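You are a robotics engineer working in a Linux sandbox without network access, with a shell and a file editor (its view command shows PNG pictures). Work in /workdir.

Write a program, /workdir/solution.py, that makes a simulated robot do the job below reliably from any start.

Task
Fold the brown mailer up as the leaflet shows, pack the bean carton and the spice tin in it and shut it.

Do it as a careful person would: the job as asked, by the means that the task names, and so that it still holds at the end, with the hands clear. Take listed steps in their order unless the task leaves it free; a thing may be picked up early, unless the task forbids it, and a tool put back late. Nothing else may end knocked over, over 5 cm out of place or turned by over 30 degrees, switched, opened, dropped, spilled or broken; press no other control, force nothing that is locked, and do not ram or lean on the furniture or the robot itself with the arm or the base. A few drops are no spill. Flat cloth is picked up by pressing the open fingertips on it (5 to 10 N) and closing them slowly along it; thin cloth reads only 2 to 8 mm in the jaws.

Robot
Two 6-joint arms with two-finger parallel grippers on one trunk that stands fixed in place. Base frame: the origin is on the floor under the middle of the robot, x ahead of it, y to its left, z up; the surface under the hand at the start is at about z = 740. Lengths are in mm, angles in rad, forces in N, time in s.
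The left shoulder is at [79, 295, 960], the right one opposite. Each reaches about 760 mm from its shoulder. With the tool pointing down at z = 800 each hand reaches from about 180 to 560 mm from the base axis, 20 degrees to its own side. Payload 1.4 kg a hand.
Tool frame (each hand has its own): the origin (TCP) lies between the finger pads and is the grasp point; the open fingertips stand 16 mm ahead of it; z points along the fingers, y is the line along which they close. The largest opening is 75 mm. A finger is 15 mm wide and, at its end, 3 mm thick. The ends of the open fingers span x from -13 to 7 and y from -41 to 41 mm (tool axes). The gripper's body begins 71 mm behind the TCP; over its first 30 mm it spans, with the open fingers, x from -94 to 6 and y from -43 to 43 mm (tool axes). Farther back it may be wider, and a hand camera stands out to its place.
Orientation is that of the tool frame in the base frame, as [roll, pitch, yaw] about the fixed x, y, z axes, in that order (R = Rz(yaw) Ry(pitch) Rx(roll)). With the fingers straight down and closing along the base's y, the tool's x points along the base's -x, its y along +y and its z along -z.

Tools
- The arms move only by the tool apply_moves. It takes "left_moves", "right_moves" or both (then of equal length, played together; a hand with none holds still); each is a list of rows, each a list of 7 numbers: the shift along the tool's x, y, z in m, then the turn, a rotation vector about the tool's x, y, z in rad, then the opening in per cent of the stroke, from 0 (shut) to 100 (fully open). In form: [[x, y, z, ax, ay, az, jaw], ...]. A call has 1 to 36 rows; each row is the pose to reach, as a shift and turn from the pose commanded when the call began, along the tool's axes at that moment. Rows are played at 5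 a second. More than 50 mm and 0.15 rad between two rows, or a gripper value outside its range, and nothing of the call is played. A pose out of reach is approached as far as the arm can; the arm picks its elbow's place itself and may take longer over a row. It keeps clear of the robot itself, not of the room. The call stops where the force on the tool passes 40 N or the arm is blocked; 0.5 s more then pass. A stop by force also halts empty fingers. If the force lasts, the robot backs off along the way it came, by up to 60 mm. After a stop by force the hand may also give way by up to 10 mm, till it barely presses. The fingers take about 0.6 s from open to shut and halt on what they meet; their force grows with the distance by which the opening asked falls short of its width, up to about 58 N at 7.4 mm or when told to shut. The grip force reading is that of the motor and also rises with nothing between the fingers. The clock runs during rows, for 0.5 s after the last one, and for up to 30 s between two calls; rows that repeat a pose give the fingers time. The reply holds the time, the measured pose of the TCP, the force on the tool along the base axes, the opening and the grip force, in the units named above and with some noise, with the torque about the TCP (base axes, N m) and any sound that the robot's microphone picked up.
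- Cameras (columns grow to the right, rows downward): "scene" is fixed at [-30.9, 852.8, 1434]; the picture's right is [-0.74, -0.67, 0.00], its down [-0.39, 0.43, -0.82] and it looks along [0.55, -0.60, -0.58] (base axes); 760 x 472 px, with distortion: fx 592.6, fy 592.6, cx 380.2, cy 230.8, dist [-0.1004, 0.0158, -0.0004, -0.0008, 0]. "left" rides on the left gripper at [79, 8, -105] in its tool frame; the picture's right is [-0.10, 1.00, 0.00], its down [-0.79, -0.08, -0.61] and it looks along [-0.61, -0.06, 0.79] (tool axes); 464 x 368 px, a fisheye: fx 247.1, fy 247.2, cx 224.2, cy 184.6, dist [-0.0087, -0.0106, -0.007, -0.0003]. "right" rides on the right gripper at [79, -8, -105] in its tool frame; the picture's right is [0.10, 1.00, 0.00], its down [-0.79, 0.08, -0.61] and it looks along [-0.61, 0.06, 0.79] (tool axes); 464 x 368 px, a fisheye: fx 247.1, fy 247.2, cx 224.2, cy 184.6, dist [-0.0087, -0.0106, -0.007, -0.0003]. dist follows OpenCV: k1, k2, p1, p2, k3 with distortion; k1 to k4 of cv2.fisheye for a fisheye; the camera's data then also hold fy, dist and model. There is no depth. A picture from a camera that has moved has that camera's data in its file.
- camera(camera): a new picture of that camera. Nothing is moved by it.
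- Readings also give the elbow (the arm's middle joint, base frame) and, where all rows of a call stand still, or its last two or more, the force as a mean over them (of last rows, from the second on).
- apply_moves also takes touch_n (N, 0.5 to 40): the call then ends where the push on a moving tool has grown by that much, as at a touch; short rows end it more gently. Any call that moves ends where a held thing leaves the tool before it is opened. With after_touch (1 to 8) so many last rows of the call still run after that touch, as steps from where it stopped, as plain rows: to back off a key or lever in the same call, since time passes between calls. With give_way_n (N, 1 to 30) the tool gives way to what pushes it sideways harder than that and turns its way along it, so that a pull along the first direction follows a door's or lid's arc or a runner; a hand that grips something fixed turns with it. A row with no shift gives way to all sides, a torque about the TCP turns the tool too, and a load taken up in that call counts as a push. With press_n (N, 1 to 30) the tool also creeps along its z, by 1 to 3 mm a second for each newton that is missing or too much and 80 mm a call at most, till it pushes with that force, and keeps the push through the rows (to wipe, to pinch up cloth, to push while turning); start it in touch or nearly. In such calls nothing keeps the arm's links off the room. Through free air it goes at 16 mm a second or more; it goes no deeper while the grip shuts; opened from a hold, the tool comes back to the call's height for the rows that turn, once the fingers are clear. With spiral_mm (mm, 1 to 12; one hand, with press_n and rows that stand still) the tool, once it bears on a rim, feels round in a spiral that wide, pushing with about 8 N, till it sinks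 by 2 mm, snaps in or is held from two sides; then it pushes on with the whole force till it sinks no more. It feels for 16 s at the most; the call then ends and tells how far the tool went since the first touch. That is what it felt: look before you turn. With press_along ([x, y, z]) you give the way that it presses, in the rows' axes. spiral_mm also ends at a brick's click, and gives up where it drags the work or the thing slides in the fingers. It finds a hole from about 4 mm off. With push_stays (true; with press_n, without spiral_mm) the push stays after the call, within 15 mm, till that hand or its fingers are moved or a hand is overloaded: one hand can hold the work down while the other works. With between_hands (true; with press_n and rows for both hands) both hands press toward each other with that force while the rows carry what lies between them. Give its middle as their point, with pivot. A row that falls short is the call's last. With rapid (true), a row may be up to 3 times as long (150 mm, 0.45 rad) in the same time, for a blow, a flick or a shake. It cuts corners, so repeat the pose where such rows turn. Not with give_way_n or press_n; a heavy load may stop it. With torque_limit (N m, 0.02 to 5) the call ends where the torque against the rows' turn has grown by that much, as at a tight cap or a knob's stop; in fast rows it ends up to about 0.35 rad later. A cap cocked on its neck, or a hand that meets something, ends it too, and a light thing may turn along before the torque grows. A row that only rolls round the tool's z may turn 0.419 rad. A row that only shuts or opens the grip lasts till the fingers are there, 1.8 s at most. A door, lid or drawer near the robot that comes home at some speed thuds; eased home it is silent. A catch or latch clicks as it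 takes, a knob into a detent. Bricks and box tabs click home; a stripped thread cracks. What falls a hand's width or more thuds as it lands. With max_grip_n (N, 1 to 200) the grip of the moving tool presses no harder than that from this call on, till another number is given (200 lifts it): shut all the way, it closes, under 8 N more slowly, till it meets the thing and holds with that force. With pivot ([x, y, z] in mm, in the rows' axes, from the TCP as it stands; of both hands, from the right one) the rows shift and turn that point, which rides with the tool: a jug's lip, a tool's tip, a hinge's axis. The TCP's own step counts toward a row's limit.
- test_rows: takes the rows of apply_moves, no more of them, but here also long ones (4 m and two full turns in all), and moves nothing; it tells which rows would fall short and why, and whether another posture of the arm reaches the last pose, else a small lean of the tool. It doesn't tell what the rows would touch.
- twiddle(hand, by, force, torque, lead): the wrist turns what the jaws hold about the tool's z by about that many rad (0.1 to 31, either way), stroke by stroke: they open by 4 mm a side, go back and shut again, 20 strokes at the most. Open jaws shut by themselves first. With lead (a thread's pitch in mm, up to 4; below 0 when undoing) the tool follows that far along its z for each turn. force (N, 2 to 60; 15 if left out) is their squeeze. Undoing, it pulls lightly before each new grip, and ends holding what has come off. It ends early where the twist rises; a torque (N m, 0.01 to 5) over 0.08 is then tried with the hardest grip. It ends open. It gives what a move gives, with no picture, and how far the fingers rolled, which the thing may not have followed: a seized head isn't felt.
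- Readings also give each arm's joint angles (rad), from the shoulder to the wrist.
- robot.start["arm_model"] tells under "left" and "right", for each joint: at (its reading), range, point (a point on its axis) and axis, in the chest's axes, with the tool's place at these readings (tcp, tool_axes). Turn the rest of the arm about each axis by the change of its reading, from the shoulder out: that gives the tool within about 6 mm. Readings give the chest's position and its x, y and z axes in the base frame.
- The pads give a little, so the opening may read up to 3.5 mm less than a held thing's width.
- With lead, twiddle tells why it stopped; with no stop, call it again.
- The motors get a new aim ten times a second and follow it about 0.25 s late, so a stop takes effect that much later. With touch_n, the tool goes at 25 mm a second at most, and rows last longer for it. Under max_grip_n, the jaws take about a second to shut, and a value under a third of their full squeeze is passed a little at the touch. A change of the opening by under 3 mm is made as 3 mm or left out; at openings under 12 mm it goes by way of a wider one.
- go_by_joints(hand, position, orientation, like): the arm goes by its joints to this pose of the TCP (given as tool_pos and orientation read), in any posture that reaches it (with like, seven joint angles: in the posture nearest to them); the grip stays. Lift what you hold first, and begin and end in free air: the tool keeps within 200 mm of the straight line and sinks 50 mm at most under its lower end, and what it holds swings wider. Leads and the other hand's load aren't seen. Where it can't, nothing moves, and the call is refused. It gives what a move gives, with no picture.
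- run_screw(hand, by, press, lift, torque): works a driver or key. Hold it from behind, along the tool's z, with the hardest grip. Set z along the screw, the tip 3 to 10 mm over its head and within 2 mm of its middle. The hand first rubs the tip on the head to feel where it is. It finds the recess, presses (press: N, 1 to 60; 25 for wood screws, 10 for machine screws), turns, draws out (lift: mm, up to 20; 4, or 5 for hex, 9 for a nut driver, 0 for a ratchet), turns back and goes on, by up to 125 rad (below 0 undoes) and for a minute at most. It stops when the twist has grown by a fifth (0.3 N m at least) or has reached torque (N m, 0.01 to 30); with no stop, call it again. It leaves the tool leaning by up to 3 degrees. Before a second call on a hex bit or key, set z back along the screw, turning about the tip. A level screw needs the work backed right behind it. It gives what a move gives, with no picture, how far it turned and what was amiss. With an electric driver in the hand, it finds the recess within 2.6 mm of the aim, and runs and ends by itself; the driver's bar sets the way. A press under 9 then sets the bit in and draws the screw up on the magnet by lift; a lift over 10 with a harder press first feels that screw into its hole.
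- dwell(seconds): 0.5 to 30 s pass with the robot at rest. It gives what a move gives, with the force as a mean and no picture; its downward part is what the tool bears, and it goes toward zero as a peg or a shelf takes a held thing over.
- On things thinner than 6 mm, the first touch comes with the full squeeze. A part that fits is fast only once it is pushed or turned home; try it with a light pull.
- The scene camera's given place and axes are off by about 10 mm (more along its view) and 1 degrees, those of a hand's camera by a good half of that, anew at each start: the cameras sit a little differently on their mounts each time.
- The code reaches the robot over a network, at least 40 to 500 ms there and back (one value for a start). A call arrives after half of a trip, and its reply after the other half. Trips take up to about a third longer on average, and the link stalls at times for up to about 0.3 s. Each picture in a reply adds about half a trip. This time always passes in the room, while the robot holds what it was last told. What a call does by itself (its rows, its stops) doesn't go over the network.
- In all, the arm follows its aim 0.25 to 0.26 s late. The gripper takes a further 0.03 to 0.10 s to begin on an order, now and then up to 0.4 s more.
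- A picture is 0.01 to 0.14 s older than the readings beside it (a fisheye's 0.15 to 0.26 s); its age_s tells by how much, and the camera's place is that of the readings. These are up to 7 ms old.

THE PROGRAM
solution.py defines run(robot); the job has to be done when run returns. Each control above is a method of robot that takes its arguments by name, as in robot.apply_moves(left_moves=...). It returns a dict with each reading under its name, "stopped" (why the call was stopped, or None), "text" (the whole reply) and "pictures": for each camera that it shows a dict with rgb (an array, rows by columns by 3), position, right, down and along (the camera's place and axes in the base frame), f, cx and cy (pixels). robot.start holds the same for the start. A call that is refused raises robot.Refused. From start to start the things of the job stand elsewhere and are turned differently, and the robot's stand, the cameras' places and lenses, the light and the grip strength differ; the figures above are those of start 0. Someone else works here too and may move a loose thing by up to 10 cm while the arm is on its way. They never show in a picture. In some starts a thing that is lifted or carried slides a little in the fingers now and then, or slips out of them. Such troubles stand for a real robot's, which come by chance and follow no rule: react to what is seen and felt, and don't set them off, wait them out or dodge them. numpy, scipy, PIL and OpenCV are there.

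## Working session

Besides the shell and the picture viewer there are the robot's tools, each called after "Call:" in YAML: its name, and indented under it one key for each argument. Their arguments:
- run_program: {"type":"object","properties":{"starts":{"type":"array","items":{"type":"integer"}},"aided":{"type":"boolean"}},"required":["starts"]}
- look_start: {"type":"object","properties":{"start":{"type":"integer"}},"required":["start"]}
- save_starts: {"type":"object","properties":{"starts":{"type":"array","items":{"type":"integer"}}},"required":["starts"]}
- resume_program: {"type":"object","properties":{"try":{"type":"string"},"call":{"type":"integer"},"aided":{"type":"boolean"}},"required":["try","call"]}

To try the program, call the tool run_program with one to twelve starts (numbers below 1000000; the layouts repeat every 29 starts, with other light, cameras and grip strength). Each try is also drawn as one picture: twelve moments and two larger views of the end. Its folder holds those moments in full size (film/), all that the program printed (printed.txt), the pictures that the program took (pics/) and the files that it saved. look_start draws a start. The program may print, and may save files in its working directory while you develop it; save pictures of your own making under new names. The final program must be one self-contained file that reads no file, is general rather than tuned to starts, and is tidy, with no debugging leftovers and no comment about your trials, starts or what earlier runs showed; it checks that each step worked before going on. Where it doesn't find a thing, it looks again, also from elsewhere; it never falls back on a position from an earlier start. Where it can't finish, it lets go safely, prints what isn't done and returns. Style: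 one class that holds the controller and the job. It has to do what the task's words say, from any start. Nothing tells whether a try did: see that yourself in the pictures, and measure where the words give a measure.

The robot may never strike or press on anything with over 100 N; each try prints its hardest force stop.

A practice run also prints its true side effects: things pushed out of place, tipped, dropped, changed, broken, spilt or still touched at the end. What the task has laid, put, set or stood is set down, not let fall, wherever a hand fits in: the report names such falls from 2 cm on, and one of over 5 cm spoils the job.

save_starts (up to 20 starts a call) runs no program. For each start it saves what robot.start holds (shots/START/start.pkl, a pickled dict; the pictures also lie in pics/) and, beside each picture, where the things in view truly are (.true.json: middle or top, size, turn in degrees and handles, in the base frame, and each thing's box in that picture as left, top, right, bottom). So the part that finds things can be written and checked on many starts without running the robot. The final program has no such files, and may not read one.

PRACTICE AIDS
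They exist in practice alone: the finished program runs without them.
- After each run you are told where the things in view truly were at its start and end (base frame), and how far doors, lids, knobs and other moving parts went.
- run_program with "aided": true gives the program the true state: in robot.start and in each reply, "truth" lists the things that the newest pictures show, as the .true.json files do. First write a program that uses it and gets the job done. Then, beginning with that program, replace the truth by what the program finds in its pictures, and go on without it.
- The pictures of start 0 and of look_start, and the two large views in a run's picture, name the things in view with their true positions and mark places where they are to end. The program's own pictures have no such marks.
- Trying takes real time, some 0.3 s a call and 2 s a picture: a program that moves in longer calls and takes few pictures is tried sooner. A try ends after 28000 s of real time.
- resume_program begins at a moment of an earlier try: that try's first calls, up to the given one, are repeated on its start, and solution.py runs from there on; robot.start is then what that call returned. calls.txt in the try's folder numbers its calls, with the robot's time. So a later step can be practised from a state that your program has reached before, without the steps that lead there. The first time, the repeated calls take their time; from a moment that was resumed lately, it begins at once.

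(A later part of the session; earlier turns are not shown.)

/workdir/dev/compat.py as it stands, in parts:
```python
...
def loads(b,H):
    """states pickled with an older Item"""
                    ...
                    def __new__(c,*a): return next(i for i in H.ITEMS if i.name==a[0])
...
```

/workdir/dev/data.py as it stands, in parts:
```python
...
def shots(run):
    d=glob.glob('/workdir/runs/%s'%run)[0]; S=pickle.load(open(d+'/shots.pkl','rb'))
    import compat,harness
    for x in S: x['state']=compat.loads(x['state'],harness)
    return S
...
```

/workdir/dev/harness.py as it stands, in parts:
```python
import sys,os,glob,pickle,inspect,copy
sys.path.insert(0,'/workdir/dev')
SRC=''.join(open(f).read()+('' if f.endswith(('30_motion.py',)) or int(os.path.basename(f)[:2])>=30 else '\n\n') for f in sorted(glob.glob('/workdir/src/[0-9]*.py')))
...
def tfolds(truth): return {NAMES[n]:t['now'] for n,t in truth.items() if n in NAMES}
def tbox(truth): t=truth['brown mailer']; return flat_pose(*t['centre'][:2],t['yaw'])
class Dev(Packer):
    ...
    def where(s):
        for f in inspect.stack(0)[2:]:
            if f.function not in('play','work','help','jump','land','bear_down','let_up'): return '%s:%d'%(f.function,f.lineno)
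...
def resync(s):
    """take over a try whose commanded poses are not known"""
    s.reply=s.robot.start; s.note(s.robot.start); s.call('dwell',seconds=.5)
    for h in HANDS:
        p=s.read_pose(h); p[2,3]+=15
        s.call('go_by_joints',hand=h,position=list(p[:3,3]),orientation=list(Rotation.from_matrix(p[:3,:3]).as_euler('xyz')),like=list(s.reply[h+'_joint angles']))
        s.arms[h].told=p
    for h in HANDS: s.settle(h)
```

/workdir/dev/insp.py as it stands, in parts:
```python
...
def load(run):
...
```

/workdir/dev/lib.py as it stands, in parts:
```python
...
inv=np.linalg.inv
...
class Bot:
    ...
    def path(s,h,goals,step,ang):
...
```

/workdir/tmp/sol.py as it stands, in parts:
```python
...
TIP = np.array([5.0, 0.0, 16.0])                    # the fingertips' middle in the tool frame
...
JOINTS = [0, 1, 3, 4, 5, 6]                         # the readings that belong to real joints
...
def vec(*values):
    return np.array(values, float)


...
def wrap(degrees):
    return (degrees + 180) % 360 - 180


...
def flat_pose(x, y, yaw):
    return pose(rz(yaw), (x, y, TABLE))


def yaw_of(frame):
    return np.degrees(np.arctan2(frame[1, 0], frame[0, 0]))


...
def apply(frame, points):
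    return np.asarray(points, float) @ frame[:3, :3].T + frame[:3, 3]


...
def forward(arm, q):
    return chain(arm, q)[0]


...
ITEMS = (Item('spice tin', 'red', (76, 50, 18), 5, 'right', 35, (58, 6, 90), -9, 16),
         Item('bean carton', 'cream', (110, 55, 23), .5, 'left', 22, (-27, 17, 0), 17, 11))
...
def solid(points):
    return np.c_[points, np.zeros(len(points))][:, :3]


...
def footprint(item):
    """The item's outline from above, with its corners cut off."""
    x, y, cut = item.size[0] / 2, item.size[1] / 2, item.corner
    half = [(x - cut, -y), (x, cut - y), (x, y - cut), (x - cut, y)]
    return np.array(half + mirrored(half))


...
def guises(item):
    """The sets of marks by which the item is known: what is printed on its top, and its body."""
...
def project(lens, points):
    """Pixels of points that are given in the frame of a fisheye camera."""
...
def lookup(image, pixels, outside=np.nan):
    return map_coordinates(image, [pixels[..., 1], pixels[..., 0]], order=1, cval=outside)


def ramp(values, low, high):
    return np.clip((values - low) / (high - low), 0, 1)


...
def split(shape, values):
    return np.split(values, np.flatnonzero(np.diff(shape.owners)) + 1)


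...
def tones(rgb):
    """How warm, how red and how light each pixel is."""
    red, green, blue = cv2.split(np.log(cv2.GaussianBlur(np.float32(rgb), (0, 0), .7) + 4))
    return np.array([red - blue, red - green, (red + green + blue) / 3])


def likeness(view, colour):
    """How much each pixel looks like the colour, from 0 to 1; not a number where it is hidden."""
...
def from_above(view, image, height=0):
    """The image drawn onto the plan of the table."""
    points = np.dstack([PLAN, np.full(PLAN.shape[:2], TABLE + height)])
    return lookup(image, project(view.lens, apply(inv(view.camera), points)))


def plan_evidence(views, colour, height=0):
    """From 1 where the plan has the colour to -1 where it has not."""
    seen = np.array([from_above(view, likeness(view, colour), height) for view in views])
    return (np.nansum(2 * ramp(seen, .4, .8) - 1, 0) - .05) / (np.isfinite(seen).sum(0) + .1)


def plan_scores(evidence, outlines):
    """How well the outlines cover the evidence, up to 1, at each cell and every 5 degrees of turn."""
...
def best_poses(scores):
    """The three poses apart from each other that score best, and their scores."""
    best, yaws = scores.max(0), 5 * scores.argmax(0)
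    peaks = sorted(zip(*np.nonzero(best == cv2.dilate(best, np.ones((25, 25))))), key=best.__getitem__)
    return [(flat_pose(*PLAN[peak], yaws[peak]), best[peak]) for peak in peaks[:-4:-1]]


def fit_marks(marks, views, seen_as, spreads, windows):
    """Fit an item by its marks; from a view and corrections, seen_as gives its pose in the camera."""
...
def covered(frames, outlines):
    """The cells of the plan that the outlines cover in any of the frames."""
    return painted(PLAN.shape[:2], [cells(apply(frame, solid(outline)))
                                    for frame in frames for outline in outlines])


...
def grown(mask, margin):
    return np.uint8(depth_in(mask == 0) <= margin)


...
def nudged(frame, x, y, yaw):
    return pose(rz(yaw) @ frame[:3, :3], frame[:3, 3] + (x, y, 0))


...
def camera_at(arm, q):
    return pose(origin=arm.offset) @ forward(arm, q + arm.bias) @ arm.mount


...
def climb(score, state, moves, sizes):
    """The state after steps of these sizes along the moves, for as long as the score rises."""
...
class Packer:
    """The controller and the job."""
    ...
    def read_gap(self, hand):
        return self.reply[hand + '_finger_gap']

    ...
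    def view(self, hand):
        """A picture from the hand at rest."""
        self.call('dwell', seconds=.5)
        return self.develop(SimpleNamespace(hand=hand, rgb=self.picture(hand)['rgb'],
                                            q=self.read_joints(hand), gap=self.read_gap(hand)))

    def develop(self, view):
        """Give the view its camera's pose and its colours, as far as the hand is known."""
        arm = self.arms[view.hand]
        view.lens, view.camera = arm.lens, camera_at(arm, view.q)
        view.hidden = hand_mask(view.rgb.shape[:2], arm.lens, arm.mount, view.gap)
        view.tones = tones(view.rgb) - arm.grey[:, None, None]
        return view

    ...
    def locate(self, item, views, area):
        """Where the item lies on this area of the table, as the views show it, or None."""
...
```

View /workdir/tmp/m.png

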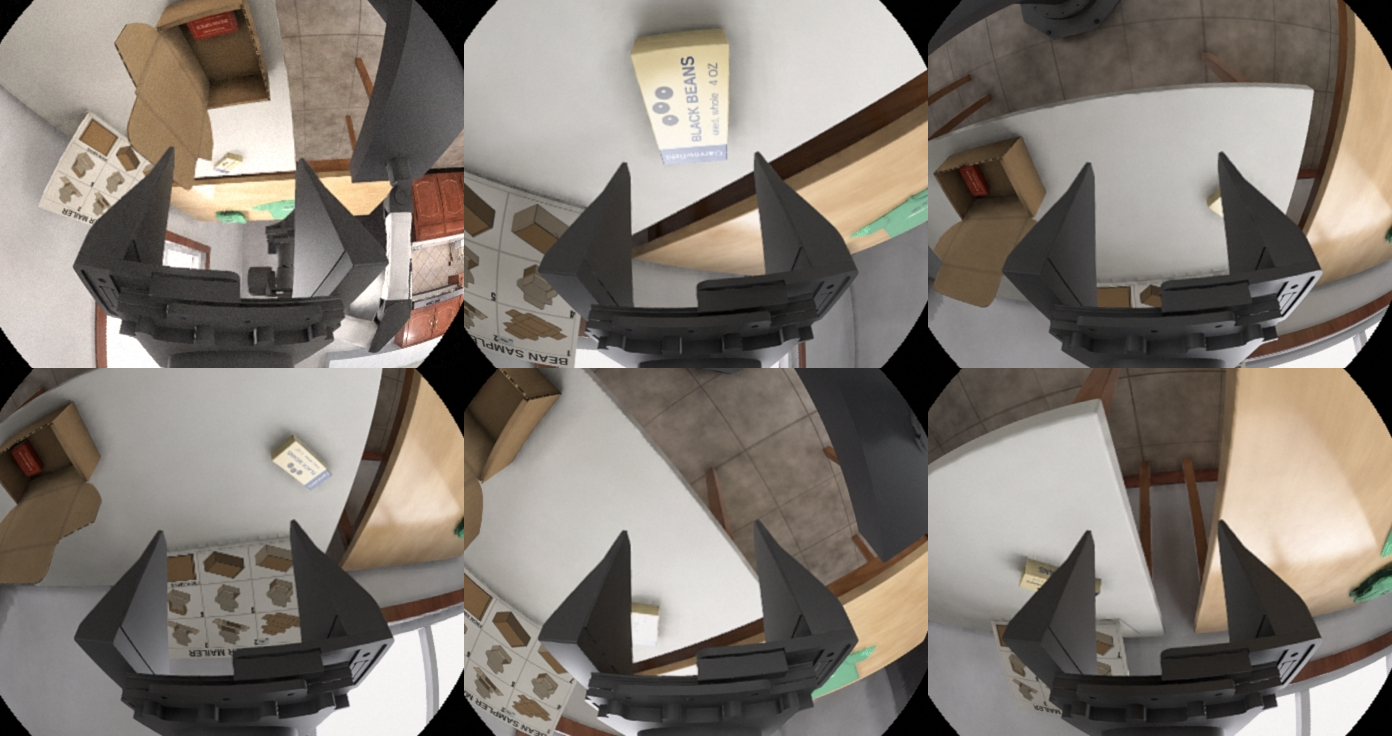

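```bash
cd /workdir; sed -n 140,330p src/20_sight.py; ls -t dev/*.py | head -20; ls -d runs/*/shots.pkl | wc -l
```

```text
def likeness(view, colour):
    """How much each pixel looks like the colour, from 0 to 1; not a number where it is hidden."""
    warm, red, light = view.tones
    unseen = view.hidden | (light < 2.8)
    if colour == 'black':
        darker = cv2.morphologyEx(np.float32(light), cv2.MORPH_BLACKHAT, np.ones((27, 27)))
        return np.where(unseen, np.nan, ramp(darker, .1, .65))
    share = {'brown': ramp(warm, .03, .39) * ramp(red, .5, .35), 'red': ramp(red, .15, .6),
             'cream': ramp(warm, .03, .22) * ramp(red, .15, .1) + ramp(warm, -.05, -.3),
             'blue': ramp(warm, -.05, -.3)}[colour]
    dark = (light < np.percentile(light, 80) - .8) & (share < .5)
    return np.where(unseen | dark, np.nan, share)


def match_edges(image, shape, lens, frames, window):
    """Find the shape's silhouette in the image, within the window of where the frames put it."""
    points = placed(shape, frames)
    pixels = project(lens, points)
    outlines = split(shape, pixels)
    normals = []
    for outline in outlines:
        out = (np.roll(outline, -1, 0) - np.roll(outline, 1, 0))[:, ::-1] * [1, -1]
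        normals.append(out / (norm(out, axis=1)[:, None] + 1e-9) * np.sign((out * outline).sum()))
    normals = np.concatenate(normals)
    steps = np.eye(4, 3, -1)[3] * shape.thickness / 2
    shift = ((project(lens, placed(shape._replace(points=shape.points + steps), frames)) - pixels)
             * normals).sum(1)
    pixels = pixels + np.abs(shift)[:, None] * normals
    mask = np.float32(painted(image.shape, outlines))
    clear = lookup(mask, pixels[:, None] + normals[:, None] * vec(2, 3.5, 5)[:, None], 1).max(1) < .3
    offsets = np.arange(-window - 2.5, window + 2.6, .5)
    profile = lookup(image, pixels[clear, None] + normals[clear, None] * offsets[:, None])
    fall = sliding_window_view(profile, 11, 1) @ vec(1, 1, 1, 1, 1, 0, -1, -1, -1, -1, -1) / 5
    tried = np.isfinite(fall[:, 2 * window]).sum()
    fall, offsets = np.nan_to_num(fall, nan=-1), offsets[5:-5]
    best = np.clip((fall * (1 - .3 * np.abs(offsets) / window)).argmax(1), 1, len(offsets) - 2)
    before, peak, after = (fall[np.arange(len(best)), best + step] for step in (-1, 0, 1))
    found = (peak > .35) & (np.minimum(before, after) > 0) & (peak > np.maximum(before, after) - .02)
    curve = np.maximum(2 * peak - before - after, 1e-6)
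    offset = offsets[best] + np.clip(.25 * (after - before) / curve, -.5, .5)
    kept = np.flatnonzero(clear)[found]
    edges = Shape(shape.points[kept] + np.sign(shift[kept])[:, None] * steps, shape.owners[kept], 0)
    return Match(edges, normals[kept], (pixels * normals).sum(1)[kept] + offset[found], tried)


def misfit(match, lens, frames):
    return (project(lens, placed(match.shape, frames)) * match.normals).sum(1) - match.targets


def fit_edges(sights, arrange, spreads, windows):
    """The corrections with which shapes best meet their edges in the images.

    A sight is an image and a shape. From corrections of about the size of the spreads, arrange
    gives each sight's lens and its frames in the camera. Also gives the share of edges that agree.
    """
    def setups(scaled):
        return [(lens, twist(wobble * WOBBLE) @ np.asarray(frames)) for (lens, frames), wobble in
                zip(arrange(scaled[:count] * spreads), scaled[count:].reshape(-1, 6))]

    def misfits(scaled):
        return np.concatenate([misfit(match, *setup) for match, setup in zip(matches, setups(scaled))])

    count = len(spreads)
    scaled = np.zeros(count + 6 * len(sights))
    nudges = block_diag(np.eye(count), np.tile(np.eye(6), len(sights))) / 100
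    for window in windows:
        matches = [match_edges(*sight, *setup, window) for sight, setup in zip(sights, setups(scaled))]
        errors = misfits(scaled)
        slopes = np.array([misfits(scaled + nudge) - errors for nudge in nudges]).T * 100
        ends = np.cumsum([len(match.targets) for match in matches])[:-1]
        slopes = np.c_[slopes[:, :count], block_diag(*np.split(slopes[:, count:], ends))]
        step, scatter = np.zeros(len(scaled)), max(.5, window / 5)
        for width in (3, 2, 1, 1):
            left = errors + slopes @ step
            weighted = slopes.T / (4 * scatter ** 2 * (1 + (left / width / scatter) ** 2))
            step = -np.linalg.solve(weighted @ slopes + np.eye(len(step)), weighted @ errors + scaled)
        scaled = scaled + step
    return scaled[:count] * spreads, (np.abs(left) < 1).sum() / max(40, sum(m.tried for m in matches))


PLAN = np.stack(np.meshgrid(np.arange(120, 900, 4.0), np.arange(-680, 640, 4.0), indexing='ij'), -1)


def from_above(view, image, height=0):
    """The image drawn onto the plan of the table."""
    points = np.dstack([PLAN, np.full(PLAN.shape[:2], TABLE + height)])
    return lookup(image, project(view.lens, apply(inv(view.camera), points)))


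def plan_evidence(views, colour, height=0):
    """From 1 where the plan has the colour to -1 where it has not."""
    seen = np.array([from_above(view, likeness(view, colour), height) for view in views])
    return (np.nansum(2 * ramp(seen, .4, .8) - 1, 0) - .05) / (np.isfinite(seen).sum(0) + .1)


def plan_scores(evidence, outlines):
    """How well the outlines cover the evidence, up to 1, at each cell and every 5 degrees of turn."""
    half = int(np.abs(np.concatenate(outlines)).max() / 3.4) + 5
    scores = []
    for yaw in range(0, 360, 5):
        turned = [(outline @ rz(yaw)[:2, :2].T / 4 + half)[:, ::-1] for outline in outlines]
        inside = painted((2 * half + 1,) * 2, turned)
        ring = grown(inside, 16) - grown(inside, 4)
        kernel = (inside / inside.sum() - ring / ring.sum()) / 2
        scores.append(cv2.filter2D(np.float32(evidence), -1, kernel, borderType=cv2.BORDER_REPLICATE))
    return np.array(scores)


def best_poses(scores):
    """The three poses apart from each other that score best, and their scores."""
    best, yaws = scores.max(0), 5 * scores.argmax(0)
    peaks = sorted(zip(*np.nonzero(best == cv2.dilate(best, np.ones((25, 25))))), key=best.__getitem__)
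    return [(flat_pose(*PLAN[peak], yaws[peak]), best[peak]) for peak in peaks[:-4:-1]]


def fit_marks(marks, views, seen_as, spreads, windows):
    """Fit an item by its marks; from a view and corrections, seen_as gives its pose in the camera."""
    def arrange(change):
        return [(view.lens, [seen_as(view, change)]) for view in views] * len(marks)

    return fit_edges([(likeness(view, mark.colour), mark.shape) for mark in marks for view in views],
                     arrange, spreads, windows)


def cells(points):
    return (np.asarray(points)[..., :2] - PLAN[0, 0])[..., ::-1] / 4


def covered(frames, outlines):
    """The cells of the plan that the outlines cover in any of the frames."""
    return painted(PLAN.shape[:2], [cells(apply(frame, solid(outline)))
                                    for frame in frames for outline in outlines])


def depth_in(mask):
    """How far each cell of the plan lies inside the mask."""
    return 4 * cv2.distanceTransform(np.uint8(mask > 0), cv2.DIST_L2, 5)


def grown(mask, margin):
    return np.uint8(depth_in(mask == 0) <= margin)


def least(field, points):
    """The lowest value that a field over the plan has at the points."""
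    return map_coordinates(field, cells(points).T[::-1], order=1, mode='nearest').min()


def bare_table(views, blank):
    """The cells of the plan that show the plain top on which the blank lies, and its near edge."""
    grain = []
    for view in views:
        light = np.float32(view.tones[2])
        fine = np.abs(light - cv2.GaussianBlur(light, (0, 0), 2.5))
        grain.append(from_above(view, np.where(view.hidden, np.nan, fine)))
    grain = np.ma.median(np.ma.masked_invalid(grain), 0).filled(1)
    ahead = PLAN[..., 0]
    edge = ahead[(np.median(grain, 1) > .024) & (ahead[:, 0] < 360)].max(initial=ahead.min())
    plain = (cv2.medianBlur(np.uint8(grain < .03), 5) | grown(blank, 18)) & (ahead > edge)
    labels = cv2.connectedComponents(grown(depth_in(plain) > 32, 32))[1]
    return labels == np.bincount(labels[blank > 0]).argmax(), edge


def nudged(frame, x, y, yaw):
    return pose(rz(yaw) @ frame[:3, :3], frame[:3, 3] + (x, y, 0))


def finger_sight(views):
    light = np.median([view.tones[2] for view in views], 0)
    return -2 * np.exp(light - np.percentile(light, 80)), FINGERS


def table_tone(views):
    """The warmth and redness of the grey table in these views."""
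    warm, red, light = (np.array([from_above(view, np.where(view.hidden, np.nan, view.tones[index]))
                                  for view in views]) for index in range(3))
    table = light > np.nanmedian(light)
    return vec(np.percentile(warm[table], 40), np.percentile(red[table], 40), 0)


def corrected(arm, change):
    """The arm with corrections to its joints' zeros, its place, its camera's mount and its lens."""
    bias, offset, mount, lens = np.split(change, [6, 9, 15])
    offset = offset + (forward(arm, HOME + arm.bias) - forward(arm, HOME + arm.bias + bias))[:3, 3]
    return SimpleNamespace(**{**vars(arm), 'bias': arm.bias + bias, 'offset': arm.offset + offset,
                              'shift': arm.offset + offset, 'mount': twist(mount) @ arm.mount,
                              'lens': arm.lens + np.r_[lens, 0, 0, 0]})


def camera_at(arm, q):
    return pose(origin=arm.offset) @ forward(arm, q + arm.bias) @ arm.mount
dev/harness.py
dev/last.py
dev/lint.py
dev/smoke.py
dev/data.py
dev/compat.py
dev/insp.py
dev/trk.py
dev/rel.py
dev/env.py
dev/ed.py
dev/ops.py
dev/box.py
dev/lib.py
dev/bot3.py
dev/bot2.py
dev/coll.py
dev/cal.py
dev/vis.py
dev/mont.py
147
```

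```bash
cd /workdir; nproc; cat dev/compat.py | head -30; cat > dev/cset.py <<'E'
"""collect views in which the carton lies free on the table"""
import sys; sys.path.insert(0,'/workdir/dev')
from harness import *
import harness,compat
out=[]
for d in sorted(glob.glob('/workdir/runs/1[2-9]*_*/shots.pkl')):
    try: S=pickle.load(open(d,'rb')); maps=pickle.load(open(d.replace('shots','states'),'rb'))['maps']
    except Exception as e: continue
    for x in S:
        if x['cam']=='scene' or 'track' in x: continue
        try: st=compat.loads(x['state'],harness)
        except Exception as e: continue
        if 'toff' not in st or st.get('stage') not in (0,13,14) or maps[0] is None: continue
        h=x['cam']; arm=st['arms'][h]; q=np.array(st['reply'][h+'_joint angles'])[JOINTS]; cam=camera_at(arm,q)
        T={}
        for it in ITEMS:
            t=x['truth'].get(it.name)
            if t and t['centre'][2]<752 and norm(np.array(t['centre'][:2])-x['truth']['brown mailer']['centre'][:2])>110: T[it.name]=st['toff']@flat_pose(*t['centre'][:2],t['yaw'])
        tip=apply(forward(arm,q+arm.bias),TIP)
        near=[k for k,p in T.items() if norm(p[:2,3]-tip[:2])<40 and tip[2]<820]
        if near or (st.get('stage')==14 and st['reply'][h+'_finger_gap']>70 and abs(tip[1])>200):
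            out.append(dict(run=d.split('/')[-2],n=x['n'],hand=h,rgb=x['pic']['rgb'],q=q,gap=st['reply'][h+'_finger_gap'],arm=vars(arm).copy(),T=T,near=near,maps=maps))
            out[-1]['arm'].pop('way')
print(len(out),Counter(tuple(o['near']) for o in out)); pickle.dump(out,open('/workdir/tmp/cset.pkl','wb'))
E
cd tmp && time python3 ../dev/cset.py
```

```text
2
import pickle,io
def loads(b,H):
    """states pickled with an older Item"""
    class U(pickle.Unpickler):
        def find_class(s,m,n):
            if n=='Item':
                class I(tuple):
                    def __new__(c,*a): return next(i for i in H.ITEMS if i.name==a[0])
                return I
            return super().find_class(m,n)
    return U(io.BytesIO(b)).load()
345 Counter({('spice tin',): 124, ('bean carton',): 121, (): 100})
real	0m6.389s
user	0m2.899s
sys	0m2.403s
```

```bash
cd /workdir; cat > dev/cev.py <<'E'
import sys; sys.path.insert(0,'/workdir/dev')
from harness import *
import harness as H
D=pickle.load(open('/workdir/tmp/cset.pkl','rb'))
def mk(o):
    s=Packer.__new__(Packer); s.arms={o['hand']:SimpleNamespace(**o['arm'])}
    return s,s.develop(SimpleNamespace(hand=o['hand'],rgb=o['rgb'],q=o['q'],gap=o['gap']))
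def scores(item,views,area):
    res=[]
    for marks in guises(item):
        sc=[plan_scores(np.where(area,plan_evidence(views,m.colour,m.height),-1),m.outlines) for m in marks]
        r=[]
        for place,score in best_poses(np.average(sc,0,[m.area for m in marks])):
            ch,ag=fit_marks(marks,views,lambda v,c: inv(v.camera)@nudged(place,*c),vec(10,10,10),(12,8,4,3))
            r.append((nudged(place,*ch),score,ag))
        res.append(r)
    return res
def err(p,t): return norm((p-t)[:2,3]),abs(wrap(2*(yaw_of(p)-yaw_of(t))))/2
def one(i):
    o=D[i]; s,v=mk(o); item=ITEMS[1]; t=o['T'].get(item.name)
    if t is None: return None
    area=grown(covered([t],[footprint(item)]),120) if o['near'] else o['maps'][1]>-130
    return [[(*err(p,t),sc,ag) for p,sc,ag in r] for r in scores(item,[v],area)]
if __name__=='__main__':
    import multiprocessing as mp
    idx=[i for i,o in enumerate(D) if o['near']!=['spice tin']]
    cv2.setNumThreads(1)
    R=mp.Pool(2).map(one,idx); pickle.dump((idx,R),open('/workdir/tmp/cev.pkl','wb'))
    ok=lambda c: min(c[2:])>.33 and sum(c[2:])>.85
    for near in (1,0):
        cnt=Counter()
        for i,r in zip(idx,R):
            if r is None or bool(D[i]['near'])!=near: continue
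            g=next(((k,c) for k,x in enumerate(r) for c in x if ok(c)),None)
            kind='none' if g is None else ('good%d' if g[1][0]<12 and g[1][1]<8 else 'BAD%d')%g[0]
            cnt[kind]+=1
            if (near and kind!='good0') or kind.startswith('BAD'): print(i,D[i]['run'],D[i]['n'],kind,*['(%.0f %.0f %.2f %.2f)'%(min(x) if kind[0]!='B' or k!=g[0] else g[1]) for k,x in enumerate(r)])
        print('near' if near else 'far',dict(cnt))
E
cd tmp && time python3 ../dev/cev.py
```

```text
87 133_start54 96 BAD0 (90 0 0.50 0.62) (3 1 0.46 0.51)
114 137_start67 763 good1 (122 56 0.13 0.00) (5 0 0.44 0.76)
120 137_start69 82 good1 (8 0 0.35 0.48) (6 1 0.58 0.62)
122 137_start69 729 good1 (10 1 0.17 0.49) (6 0 0.36 0.58)
128 137_start74 83 good1 (5 0 0.16 0.60) (1 0 0.43 0.69)
177 150_start127 97 good1 (6 1 0.27 0.66) (3 1 0.56 0.60)
187 153_start127 749 good1 (8 1 0.21 0.45) (4 1 0.44 0.48)
221 157_start148 741 none (120 39 0.18 0.12) (32 90 0.28 0.02)
near {'good0': 113, 'BAD0': 1, 'good1': 6, 'none': 1}
102 137_start60 746 BAD1 (241 7 0.20 0.13) (164 28 0.35 0.95)
223 157_start148 747 BAD1 (188 33 0.17 0.19) (218 48 0.46 0.95)
228 157_start148 765 BAD1 (251 37 0.18 0.17) (217 47 0.44 0.90)
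233 157_start148 797 BAD1 (262 49 0.17 0.19) (215 48 0.44 0.94)
235 157_start148 805 BAD1 (110 26 0.17 0.26) (36 87 0.40 0.50)
236 157_start148 822 BAD1 (108 23 0.17 0.22) (35 86 0.36 0.50)
238 157_start148 828 BAD1 (185 31 0.17 0.27) (219 47 0.43 0.93)
240 157_start148 836 BAD1 (103 10 0.17 0.24) (36 87 0.48 0.44)
241 157_start148 878 BAD1 (99 9 0.18 0.27) (36 87 0.45 0.42)
243 157_start148 884 BAD1 (261 47 0.19 0.14) (218 47 0.44 0.76)
245 157_start148 892 BAD1 (103 19 0.17 0.18) (49 89 0.46 0.54)
246 157_start148 909 BAD1 (101 14 0.17 0.20) (35 87 0.45 0.51)
248 157_start148 915 BAD1 (185 36 0.18 0.15) (218 47 0.45 0.90)
250 157_start148 923 BAD1 (108 21 0.17 0.13) (36 87 0.42 0.48)
253 157_start148 946 BAD1 (334 20 0.16 0.31) (218 47 0.46 0.88)
255 157_start148 954 BAD1 (102 11 0.18 0.27) (52 88 0.44 0.51)
256 157_start148 971 BAD1 (101 10 0.18 0.20) (49 88 0.43 0.55)
258 157_start148 977 BAD1 (331 16 0.16 0.30) (222 47 0.46 0.83)
263 157_start148 1032 BAD1 (249 44 0.17 0.15) (214 48 0.44 0.92)
265 157_start148 1040 BAD1 (102 12 0.17 0.23) (35 87 0.44 0.45)
266 157_start148 1057 BAD1 (110 23 0.17 0.30) (35 87 0.40 0.47)
268 157_start148 1063 BAD1 (254 45 0.17 0.11) (220 48 0.46 0.90)
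271 157_start148 1088 BAD1 (110 24 0.17 0.21) (35 87 0.41 0.50)
273 157_start148 1094 BAD1 (186 47 0.16 0.21) (216 47 0.45 0.83)
278 157_start148 1125 BAD1 (185 38 0.18 0.14) (214 47 0.45 0.83)
281 157_start148 1175 BAD1 (109 18 0.17 0.27) (35 87 0.38 0.52)
283 157_start148 1181 BAD1 (188 44 0.17 0.19) (214 47 0.46 0.80)
285 157_start148 1189 BAD1 (103 10 0.17 0.21) (35 87 0.43 0.45)
286 157_start148 1205 BAD1 (109 26 0.17 0.24) (36 87 0.40 0.48)
288 157_start148 1211 BAD1 (51 89 0.16 0.12) (215 47 0.48 0.80)
293 157_start148 1241 BAD1 (347 13 0.17 0.19) (215 47 0.43 0.71)
298 157_start148 1272 BAD1 (256 47 0.18 0.12) (218 48 0.46 0.91)
301 157_start148 1322 BAD1 (107 13 0.17 0.24) (36 88 0.37 0.50)
303 157_start148 1328 BAD1 (185 46 0.18 0.21) (220 48 0.44 0.90)
308 157_start148 1358 BAD1 (184 41 0.17 0.11) (220 47 0.42 0.78)
314 157_start148 1392 BAD1 (261 50 0.16 0.16) (218 47 0.44 0.92)
316 157_start148 1400 BAD1 (102 9 0.18 0.28) (35 87 0.44 0.43)
far {'good0': 2, 'BAD1': 37, 'good1': 1, 'none': 60}
real	1m51.071s
user	3m16.884s
sys	0m17.654s
```

```bash
cd /workdir/tmp; cat > v.py <<'E'
import sys; sys.path.insert(0,'/workdir/dev')
from cev import *
rows=[]
for i in (87,114,120,122,128,177,187,221):
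    o=D[i]; s,v=mk(o); t=o['T']['bean carton']
    g=np.stack(np.meshgrid(np.arange(-80,80,1.),np.arange(55,-55,-1.)),-1); P=apply(t,np.dstack([g,np.full(g.shape[:2],23.)]))
    px=project(v.lens,apply(inv(v.camera),P))
    rgb=np.dstack([lookup(np.float32(v.rgb[...,c]),px,0) for c in range(3)])
    f=lambda a,lo,hi: np.repeat((255*ramp(np.nan_to_num(lookup(np.float32(a),px),nan=(lo+hi)/2),lo,hi))[...,None],3,2)
    darker=cv2.morphologyEx(np.float32(v.tones[2]),cv2.MORPH_BLACKHAT,np.ones((27,27)))
    rows.append(np.hstack([rgb,f(darker,0,.65),f(v.tones[0],-.3,.3),f(likeness(v,'blue'),0,1),f(likeness(v,'cream'),0,1)]))
    m=lambda a,x,y: np.mean(lookup(np.float32(a),px)[55-y-3:55-y+3,80+x-3:80+x+3])
    print(i,'darker %.2f'%np.percentile(lookup(darker,px)[30:50,70:110],85),'warm blue %.2f top %.2f'%(m(v.tones[0],-44,20),m(v.tones[0],40,20)),'light top %.2f blue %.2f'%(m(v.tones[2],40,20),m(v.tones[2],-44,20)))
cv2.imwrite('m.png',np.uint8(np.vstack([np.hstack(rows[k:k+2]) for k in range(0,8,2)]))[...,::-1])
E
python3 v.py
```

```text
87 darker 0.24 warm blue -0.26 top -0.03 light top 5.53 blue 4.79
114 darker 0.34 warm blue -0.11 top 0.17 light top 5.10 blue 5.21
120 darker 0.82 warm blue -0.19 top 0.28 light top 5.05 blue 4.78
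122 darker 0.47 warm blue -0.06 top 0.26 light top 5.11 blue 5.13
128 darker 0.60 warm blue -0.16 top 0.31 light top 5.00 blue 5.09
177 darker 1.11 warm blue -0.39 top 0.28 light top 5.09 blue 4.41
187 darker 0.81 warm blue -0.16 top 0.27 light top 5.14 blue 4.85
221 darker 0.26 warm blue -0.12 top 0.19 light top 5.35 blue 5.39
```

View /workdir/tmp/m.png

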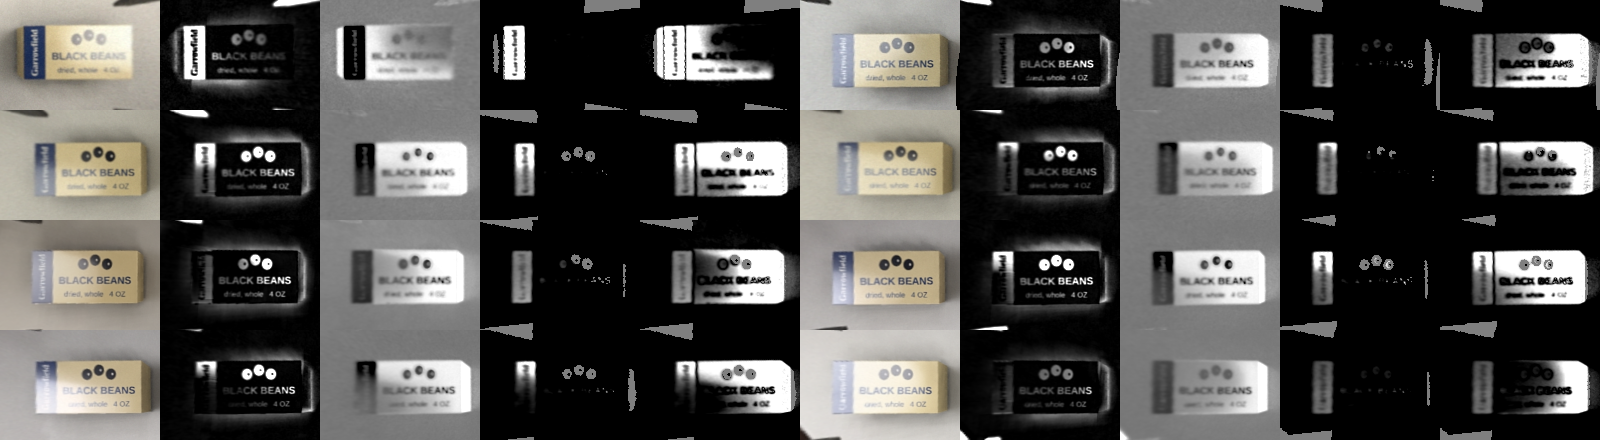

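```bash
cd /workdir/tmp; cat > v.py <<'E'
import sys; sys.path.insert(0,'/workdir/dev')
from cev import *
A=[]
for i,o in enumerate(D):
    if o['near']!=['bean carton'] or i%3: continue
    s,v=mk(o); t=o['T']['bean carton']
    p=s.locate(ITEMS[1],[v],grown(covered([t],[footprint(ITEMS[1])]),20))
    if p is None or p[:3,0]@t[:3,0]<0: continue
    g=np.stack(np.meshgrid(np.arange(-80,80,.5),np.arange(50,-50,-.5)),-1); P=apply(p,np.dstack([g,np.full(g.shape[:2],23.)]))
    px=project(v.lens,apply(inv(v.camera),P))
    darker=cv2.morphologyEx(np.float32(v.tones[2]),cv2.MORPH_BLACKHAT,np.ones((27,27)))
    A.append([lookup(np.float32(a),px,0) for a in (v.tones[0],darker)])
print(len(A)); w,d=np.median(A,0)
im=np.hstack([ramp(w,-.6,.6),ramp(d,0,1.2)])*255; im=cv2.resize(np.uint8(im),None,fx=2,fy=2); cv2.imwrite('m.png',im)
np.set_printoptions(precision=2)
for nm,(x0,x1,y0,y1) in dict(band=(-54,-34,-26,26),circ=(-5,1,10,16),text=(-26,47,-4,3),small=(-22,42,-18,-14),top=(32,52,8,25)).items():
    sl=np.s_[int((50-y1)*2):int((50-y0)*2),int((80+x0)*2):int((80+x1)*2)]; print(nm,w[sl].mean().round(2),d[sl].mean().round(2))
print('rows',[(50-k/2,round(float(d[k,110:250].mean()),2)) for k in range(86,144,2)])
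print('cols',[(k/2-80,round(float(d[94:108,k].mean()),2)) for k in list(range(96,116,2))+list(range(248,266,2))])
E
python3 v.py
```

```text
40
band -0.67 0.76
circ -0.04 1.0
text 0.18 0.15
small 0.21 0.11
top 0.3 0.01
rows [(7.0, 0.03), (6.0, 0.01), (5.0, 0.01), (4.0, 0.01), (3.0, 0.01), (2.0, 0.01), (1.0, 0.02), (0.0, 0.15), (-1.0, 0.27), (-2.0, 0.26), (-3.0, 0.28), (-4.0, 0.29), (-5.0, 0.29), (-6.0, 0.31), (-7.0, 0.18), (-8.0, 0.03), (-9.0, 0.01), (-10.0, 0.01), (-11.0, 0.01), (-12.0, 0.01), (-13.0, 0.01), (-14.0, 0.02), (-15.0, 0.06), (-16.0, 0.12), (-17.0, 0.17), (-18.0, 0.17), (-19.0, 0.16), (-20.0, 0.09), (-21.0, 0.02)]
cols [(-32.0, 0.05), (-31.0, 0.02), (-30.0, 0.01), (-29.0, 0.01), (-28.0, 0.01), (-27.0, 0.07), (-26.0, 0.23), (-25.0, 0.26), (-24.0, 0.23), (-23.0, 0.22), (44.0, 0.2), (45.0, 0.17), (46.0, 0.14), (47.0, 0.06), (48.0, 0.02), (49.0, 0.01), (50.0, 0.01), (51.0, 0.01), (52.0, 0.01)]
```

View /workdir/tmp/m.png

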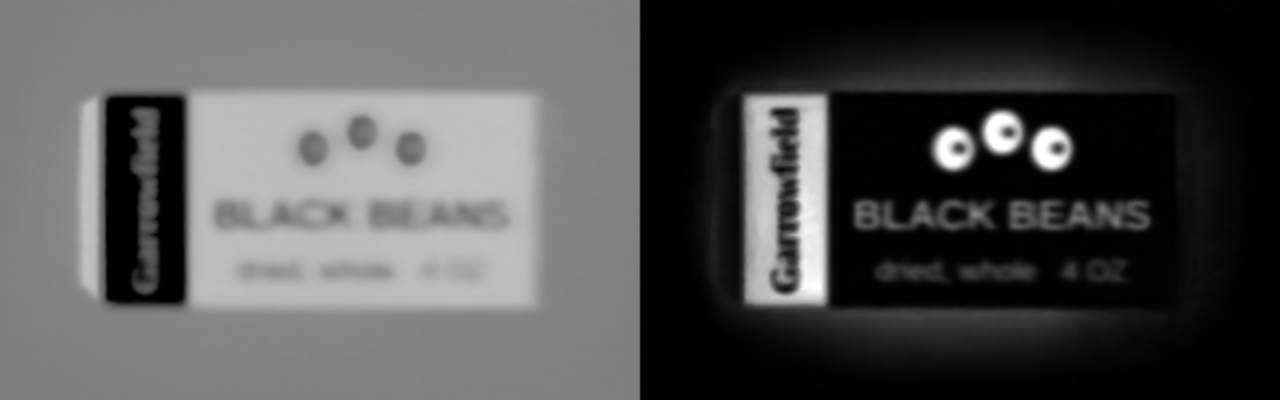

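```bash
cd /workdir/tmp; cat > ../dev/ncc.py <<'E'
import sys; sys.path.insert(0,'/workdir/dev')
from cev import *
PRINT = (((0, 0), (110, 55), .4), ((-44, 0), (21.5, 55), -.6), ((9.5, -3.7), (73, 7.5), 0), ((9.5, -17.7), (63, 4.5), .2),
         *((middle, (10, 10), -.6) for middle in ((-2, 13), (10.5, 17.3), (23, 13))))
RING=(67,39)
def print_at(points):
    shades = np.zeros(points.shape[:-1], np.float32)
    for middle, size, shade in PRINT:
        inside = ramp(np.divide(size, 2) - np.abs(points - middle), -1.5, 1.5).prod(-1)
        shades += inside * (shade - shades)
    return shades
def shading(view):
    warm,red,light=view.tones
    darker = cv2.morphologyEx(np.float32(light), cv2.MORPH_BLACKHAT, np.ones((27, 27)))
    return np.where(view.hidden|(light<2.8), np.nan, np.clip(warm-darker,-.6,.6))
GRID=np.stack(np.meshgrid(*[np.arange(-80,81,4.)]*2,indexing='ij'),-1)
FINE=np.stack(np.meshgrid(np.arange(-62,62.1,2),np.arange(-34,34.1,2)),-1).reshape(-1,2); WANT=print_at(FINE)
def match(views,area):
    ims=[shading(v) for v in views]
    seen=np.array([from_above(v,cv2.GaussianBlur(im,(0,0),1),23) for v,im in zip(views,ims)])
    plan=np.float32(np.nansum(seen,0)/(np.isfinite(seen).sum(0)+.01)); sc=[]
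    for yaw in range(0,360,5):
        p=GRID@rz(yaw)[:2,:2]; w=np.float32((np.abs(p)<RING).all(-1)); w/=w.sum(); t=print_at(p); t-=(t*w).sum(); t/=np.sqrt((t*t*w).sum())
        f=lambda a,k: cv2.filter2D(a,-1,k)
        sc.append(np.where(area,f(plan,t*w)/np.sqrt(f(plan**2,w)-f(plan,w)**2+.001),-1))
    out=[]
    for place,s0 in best_poses(np.array(sc)):
        def score(c):
            P=apply(nudged(place,*c),solid(FINE)+23*UP)
            seen=np.array([lookup(im,project(v.lens,apply(inv(v.camera),P))) for v,im in zip(views,ims)])
            m=np.nansum(seen,0)/(np.isfinite(seen).sum(0)+.01)
            return np.corrcoef(m+1e-6*FINE[:,0],WANT)[0,1]
        c=climb(score,np.zeros(3),np.eye(3),(2,2,1,1,.5))
        out.append((nudged(place,*c),s0,score(c)))
    return out
def one(i):
    o=D[i]; s,v=mk(o); t=o['T'].get('bean carton')
    if t is None: return None
    area=grown(covered([t],[footprint(ITEMS[1])]),120) if o['near']==['bean carton'] else o['maps'][1]>-130
    px=project(v.lens,apply(inv(v.camera)@t,solid(FINE)+23*UP)); vis=np.isfinite(lookup(shading(v),px)).mean()
    return vis,[(norm((p-t)[:2,3]),abs(wrap(yaw_of(p)-yaw_of(t))),a,b) for p,a,b in match([v],area)]
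if __name__=='__main__':
    import multiprocessing as mp
    cv2.setNumThreads(1); idx=[i for i,o in enumerate(D) if o['near']!=['spice tin'] or i%3==0]
    R=mp.Pool(2).map(one,idx); np.set_printoptions(precision=2)
    for near in (1,0):
        good=[];bad=[];miss=[]
        for i,r in zip(idx,R):
            if r is None or (D[i]['near']==['bean carton'])!=near: continue
            g=[c for c in r[1] if c[0]<14 and c[1]<10]; bad+=[(*c[2:],i) for c in r[1] if c[0]>=14 or c[1]>=10]
            if g: good.append((*g[0],i))
            elif r[0]>.8: miss.append(i)
        good=np.array(good); bad=np.array(bad)
        print('near',near,len(good),'missed',miss,'err',np.percentile(good[:,:2],[50,95],axis=0).T.ravel())
        print(' lowest good',[tuple(x[2:].round(2).tolist()) for x in good[np.argsort(good[:,3])[:8]]]); print(' highest bad',[tuple(x.round(2).tolist()) for x in bad[np.argsort(-bad[:,1])[:8]]])
E
time python3 ../dev/ncc.py
```

```text
near 1 121 missed [] err [3.89 8.78 0.36 1.05]
 lowest good [(0.68, 0.7, 187.0), (0.68, 0.71, 221.0), (0.73, 0.79, 128.0), (0.73, 0.8, 106.0), (0.78, 0.8, 177.0), (0.74, 0.81, 114.0), (0.78, 0.82, 122.0), (0.79, 0.82, 340.0)]
 highest bad [(0.7, 0.75, 104.0), (0.71, 0.74, 106.0), (0.68, 0.74, 100.0), (0.67, 0.73, 171.0), (0.68, 0.73, 43.0), (0.67, 0.73, 332.0), (0.67, 0.73, 47.0), (0.67, 0.73, 42.0)]
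near 0 16 missed [36, 57, 159, 180, 186, 223, 228, 258, 268, 288, 321] err [1.36 2.76 0.94 1.04]
 lowest good [(0.65, 0.8, 293.0), (0.67, 0.81, 243.0), (0.65, 0.81, 263.0), (0.66, 0.81, 303.0), (0.67, 0.81, 273.0), (0.66, 0.81, 253.0), (0.67, 0.81, 298.0), (0.66, 0.81, 248.0)]
 highest bad [(0.69, 0.73, 339.0), (0.63, 0.73, 216.0), (0.68, 0.72, 111.0), (0.64, 0.72, 138.0), (0.65, 0.72, 57.0), (0.66, 0.72, 101.0), (0.66, 0.72, 159.0), (0.68, 0.72, 39.0)]
real	1m50.156s
user	3m33.374s
sys	0m1.886s
```

```bash
cd /workdir/tmp; python3 - <<'E'
p='/workdir/dev/ncc.py'; s=open(p).read()
s=s.replace("""        p=GRID@rz(yaw)[:2,:2]; w=np.float32((np.abs(p)<RING).all(-1)); w/=w.sum(); t=print_at(p); t-=(t*w).sum(); t/=np.sqrt((t*t*w).sum())
        f=lambda a,k: cv2.filter2D(a,-1,k)
        sc.append(np.where(area,f(plan,t*w)/np.sqrt(f(plan**2,w)-f(plan,w)**2+.001),-1))
""","""        p=GRID@rz(yaw)[:2,:2]; r=[]
        for w in windows(p):
            w=np.float32(w/w.sum()); t=print_at(p); t-=(t*w).sum(); t/=np.sqrt((t*t*w).sum())
            f=lambda a,k: cv2.filter2D(a,-1,k)
            r.append(f(plan,t*w)/np.sqrt(f(plan**2,w)-f(plan,w)**2+.0005))
        sc.append(np.where(area,np.min(r,0),-1))
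""")
s=s.replace("            return np.corrcoef(m+1e-6*FINE[:,0],WANT)[0,1]","            return [np.corrcoef((m+1e-6*FINE[:,0])[w],WANT[w])[0,1] for w in windows(FINE)]")
s=s.replace("c=climb(score,np","c=climb(lambda c: sum(score(c)),np").replace("s0,score(c))","s0,min(score(c)))")
s=s.replace("def shading","def windows(p): return (np.abs(p)<RING).all(-1), (np.abs(p-(10,0))<(40,24)).all(-1)\ndef shading")
open(p,'w').write(s)
E
time python3 ../dev/ncc.py
```

```text
near 1 121 missed [] err [3.97 8.69 0.48 1.08]
 lowest good [(0.69, 0.7, 187.0), (0.69, 0.71, 221.0), (0.68, 0.75, 87.0), (0.74, 0.77, 128.0), (0.73, 0.8, 106.0), (0.78, 0.8, 177.0), (0.79, 0.8, 76.0), (0.73, 0.81, 114.0)]
 highest bad [(0.41, 0.5, 66.0), (0.45, 0.48, 45.0), (0.37, 0.47, 169.0), (0.45, 0.46, 24.0), (0.41, 0.46, 150.0), (0.44, 0.46, 83.0), (0.43, 0.45, 189.0), (0.4, 0.45, 85.0)]
near 0 21 missed [36, 57, 159, 180, 186, 321] err [1.88 2.97 0.44 0.94]
 lowest good [(0.66, 0.8, 258.0), (0.68, 0.8, 243.0), (0.65, 0.8, 228.0), (0.65, 0.8, 223.0), (0.66, 0.8, 263.0), (0.65, 0.8, 268.0), (0.66, 0.8, 293.0), (0.67, 0.8, 303.0)]
 highest bad [(0.55, 0.61, 269.0), (0.56, 0.6, 309.0), (0.55, 0.6, 229.0), (0.55, 0.6, 244.0), (0.56, 0.6, 234.0), (0.54, 0.6, 279.0), (0.55, 0.6, 294.0), (0.54, 0.59, 284.0)]
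real	3m12.507s
user	6m15.388s
sys	0m2.559s
```

```bash
cd /workdir/tmp; cat > v.py <<'E'
import sys; sys.path.insert(0,'/workdir/dev')
from cev import *
ims=[]
for i in (36,57,159,180,186,321,269,66):
    o=D[i]; s,v=mk(o); t=o['T']['bean carton']; im=v.rgb.copy()
    cv2.polylines(im,[np.int32(project(v.lens,apply(inv(v.camera)@t,solid(footprint(ITEMS[1]))+23*UP)))],True,(255,0,255))
    cv2.putText(im,'%d %s %d'%(i,o['run'],o['n']),(60,360),0,.5,(255,255,0)); ims.append(cv2.resize(im,None,fx=.75,fy=.75))
cv2.imwrite('m.png',np.vstack([np.hstack(ims[:4]),np.hstack(ims[4:])])[...,::-1])
o=D[223]; tb=o['maps'][0]; print('table y range at x=480',PLAN[90,:,1][tb[90]>0][[0,-1]])
E
python3 v.py
```

```text
table y range at x=480 [-600.  556.]
```

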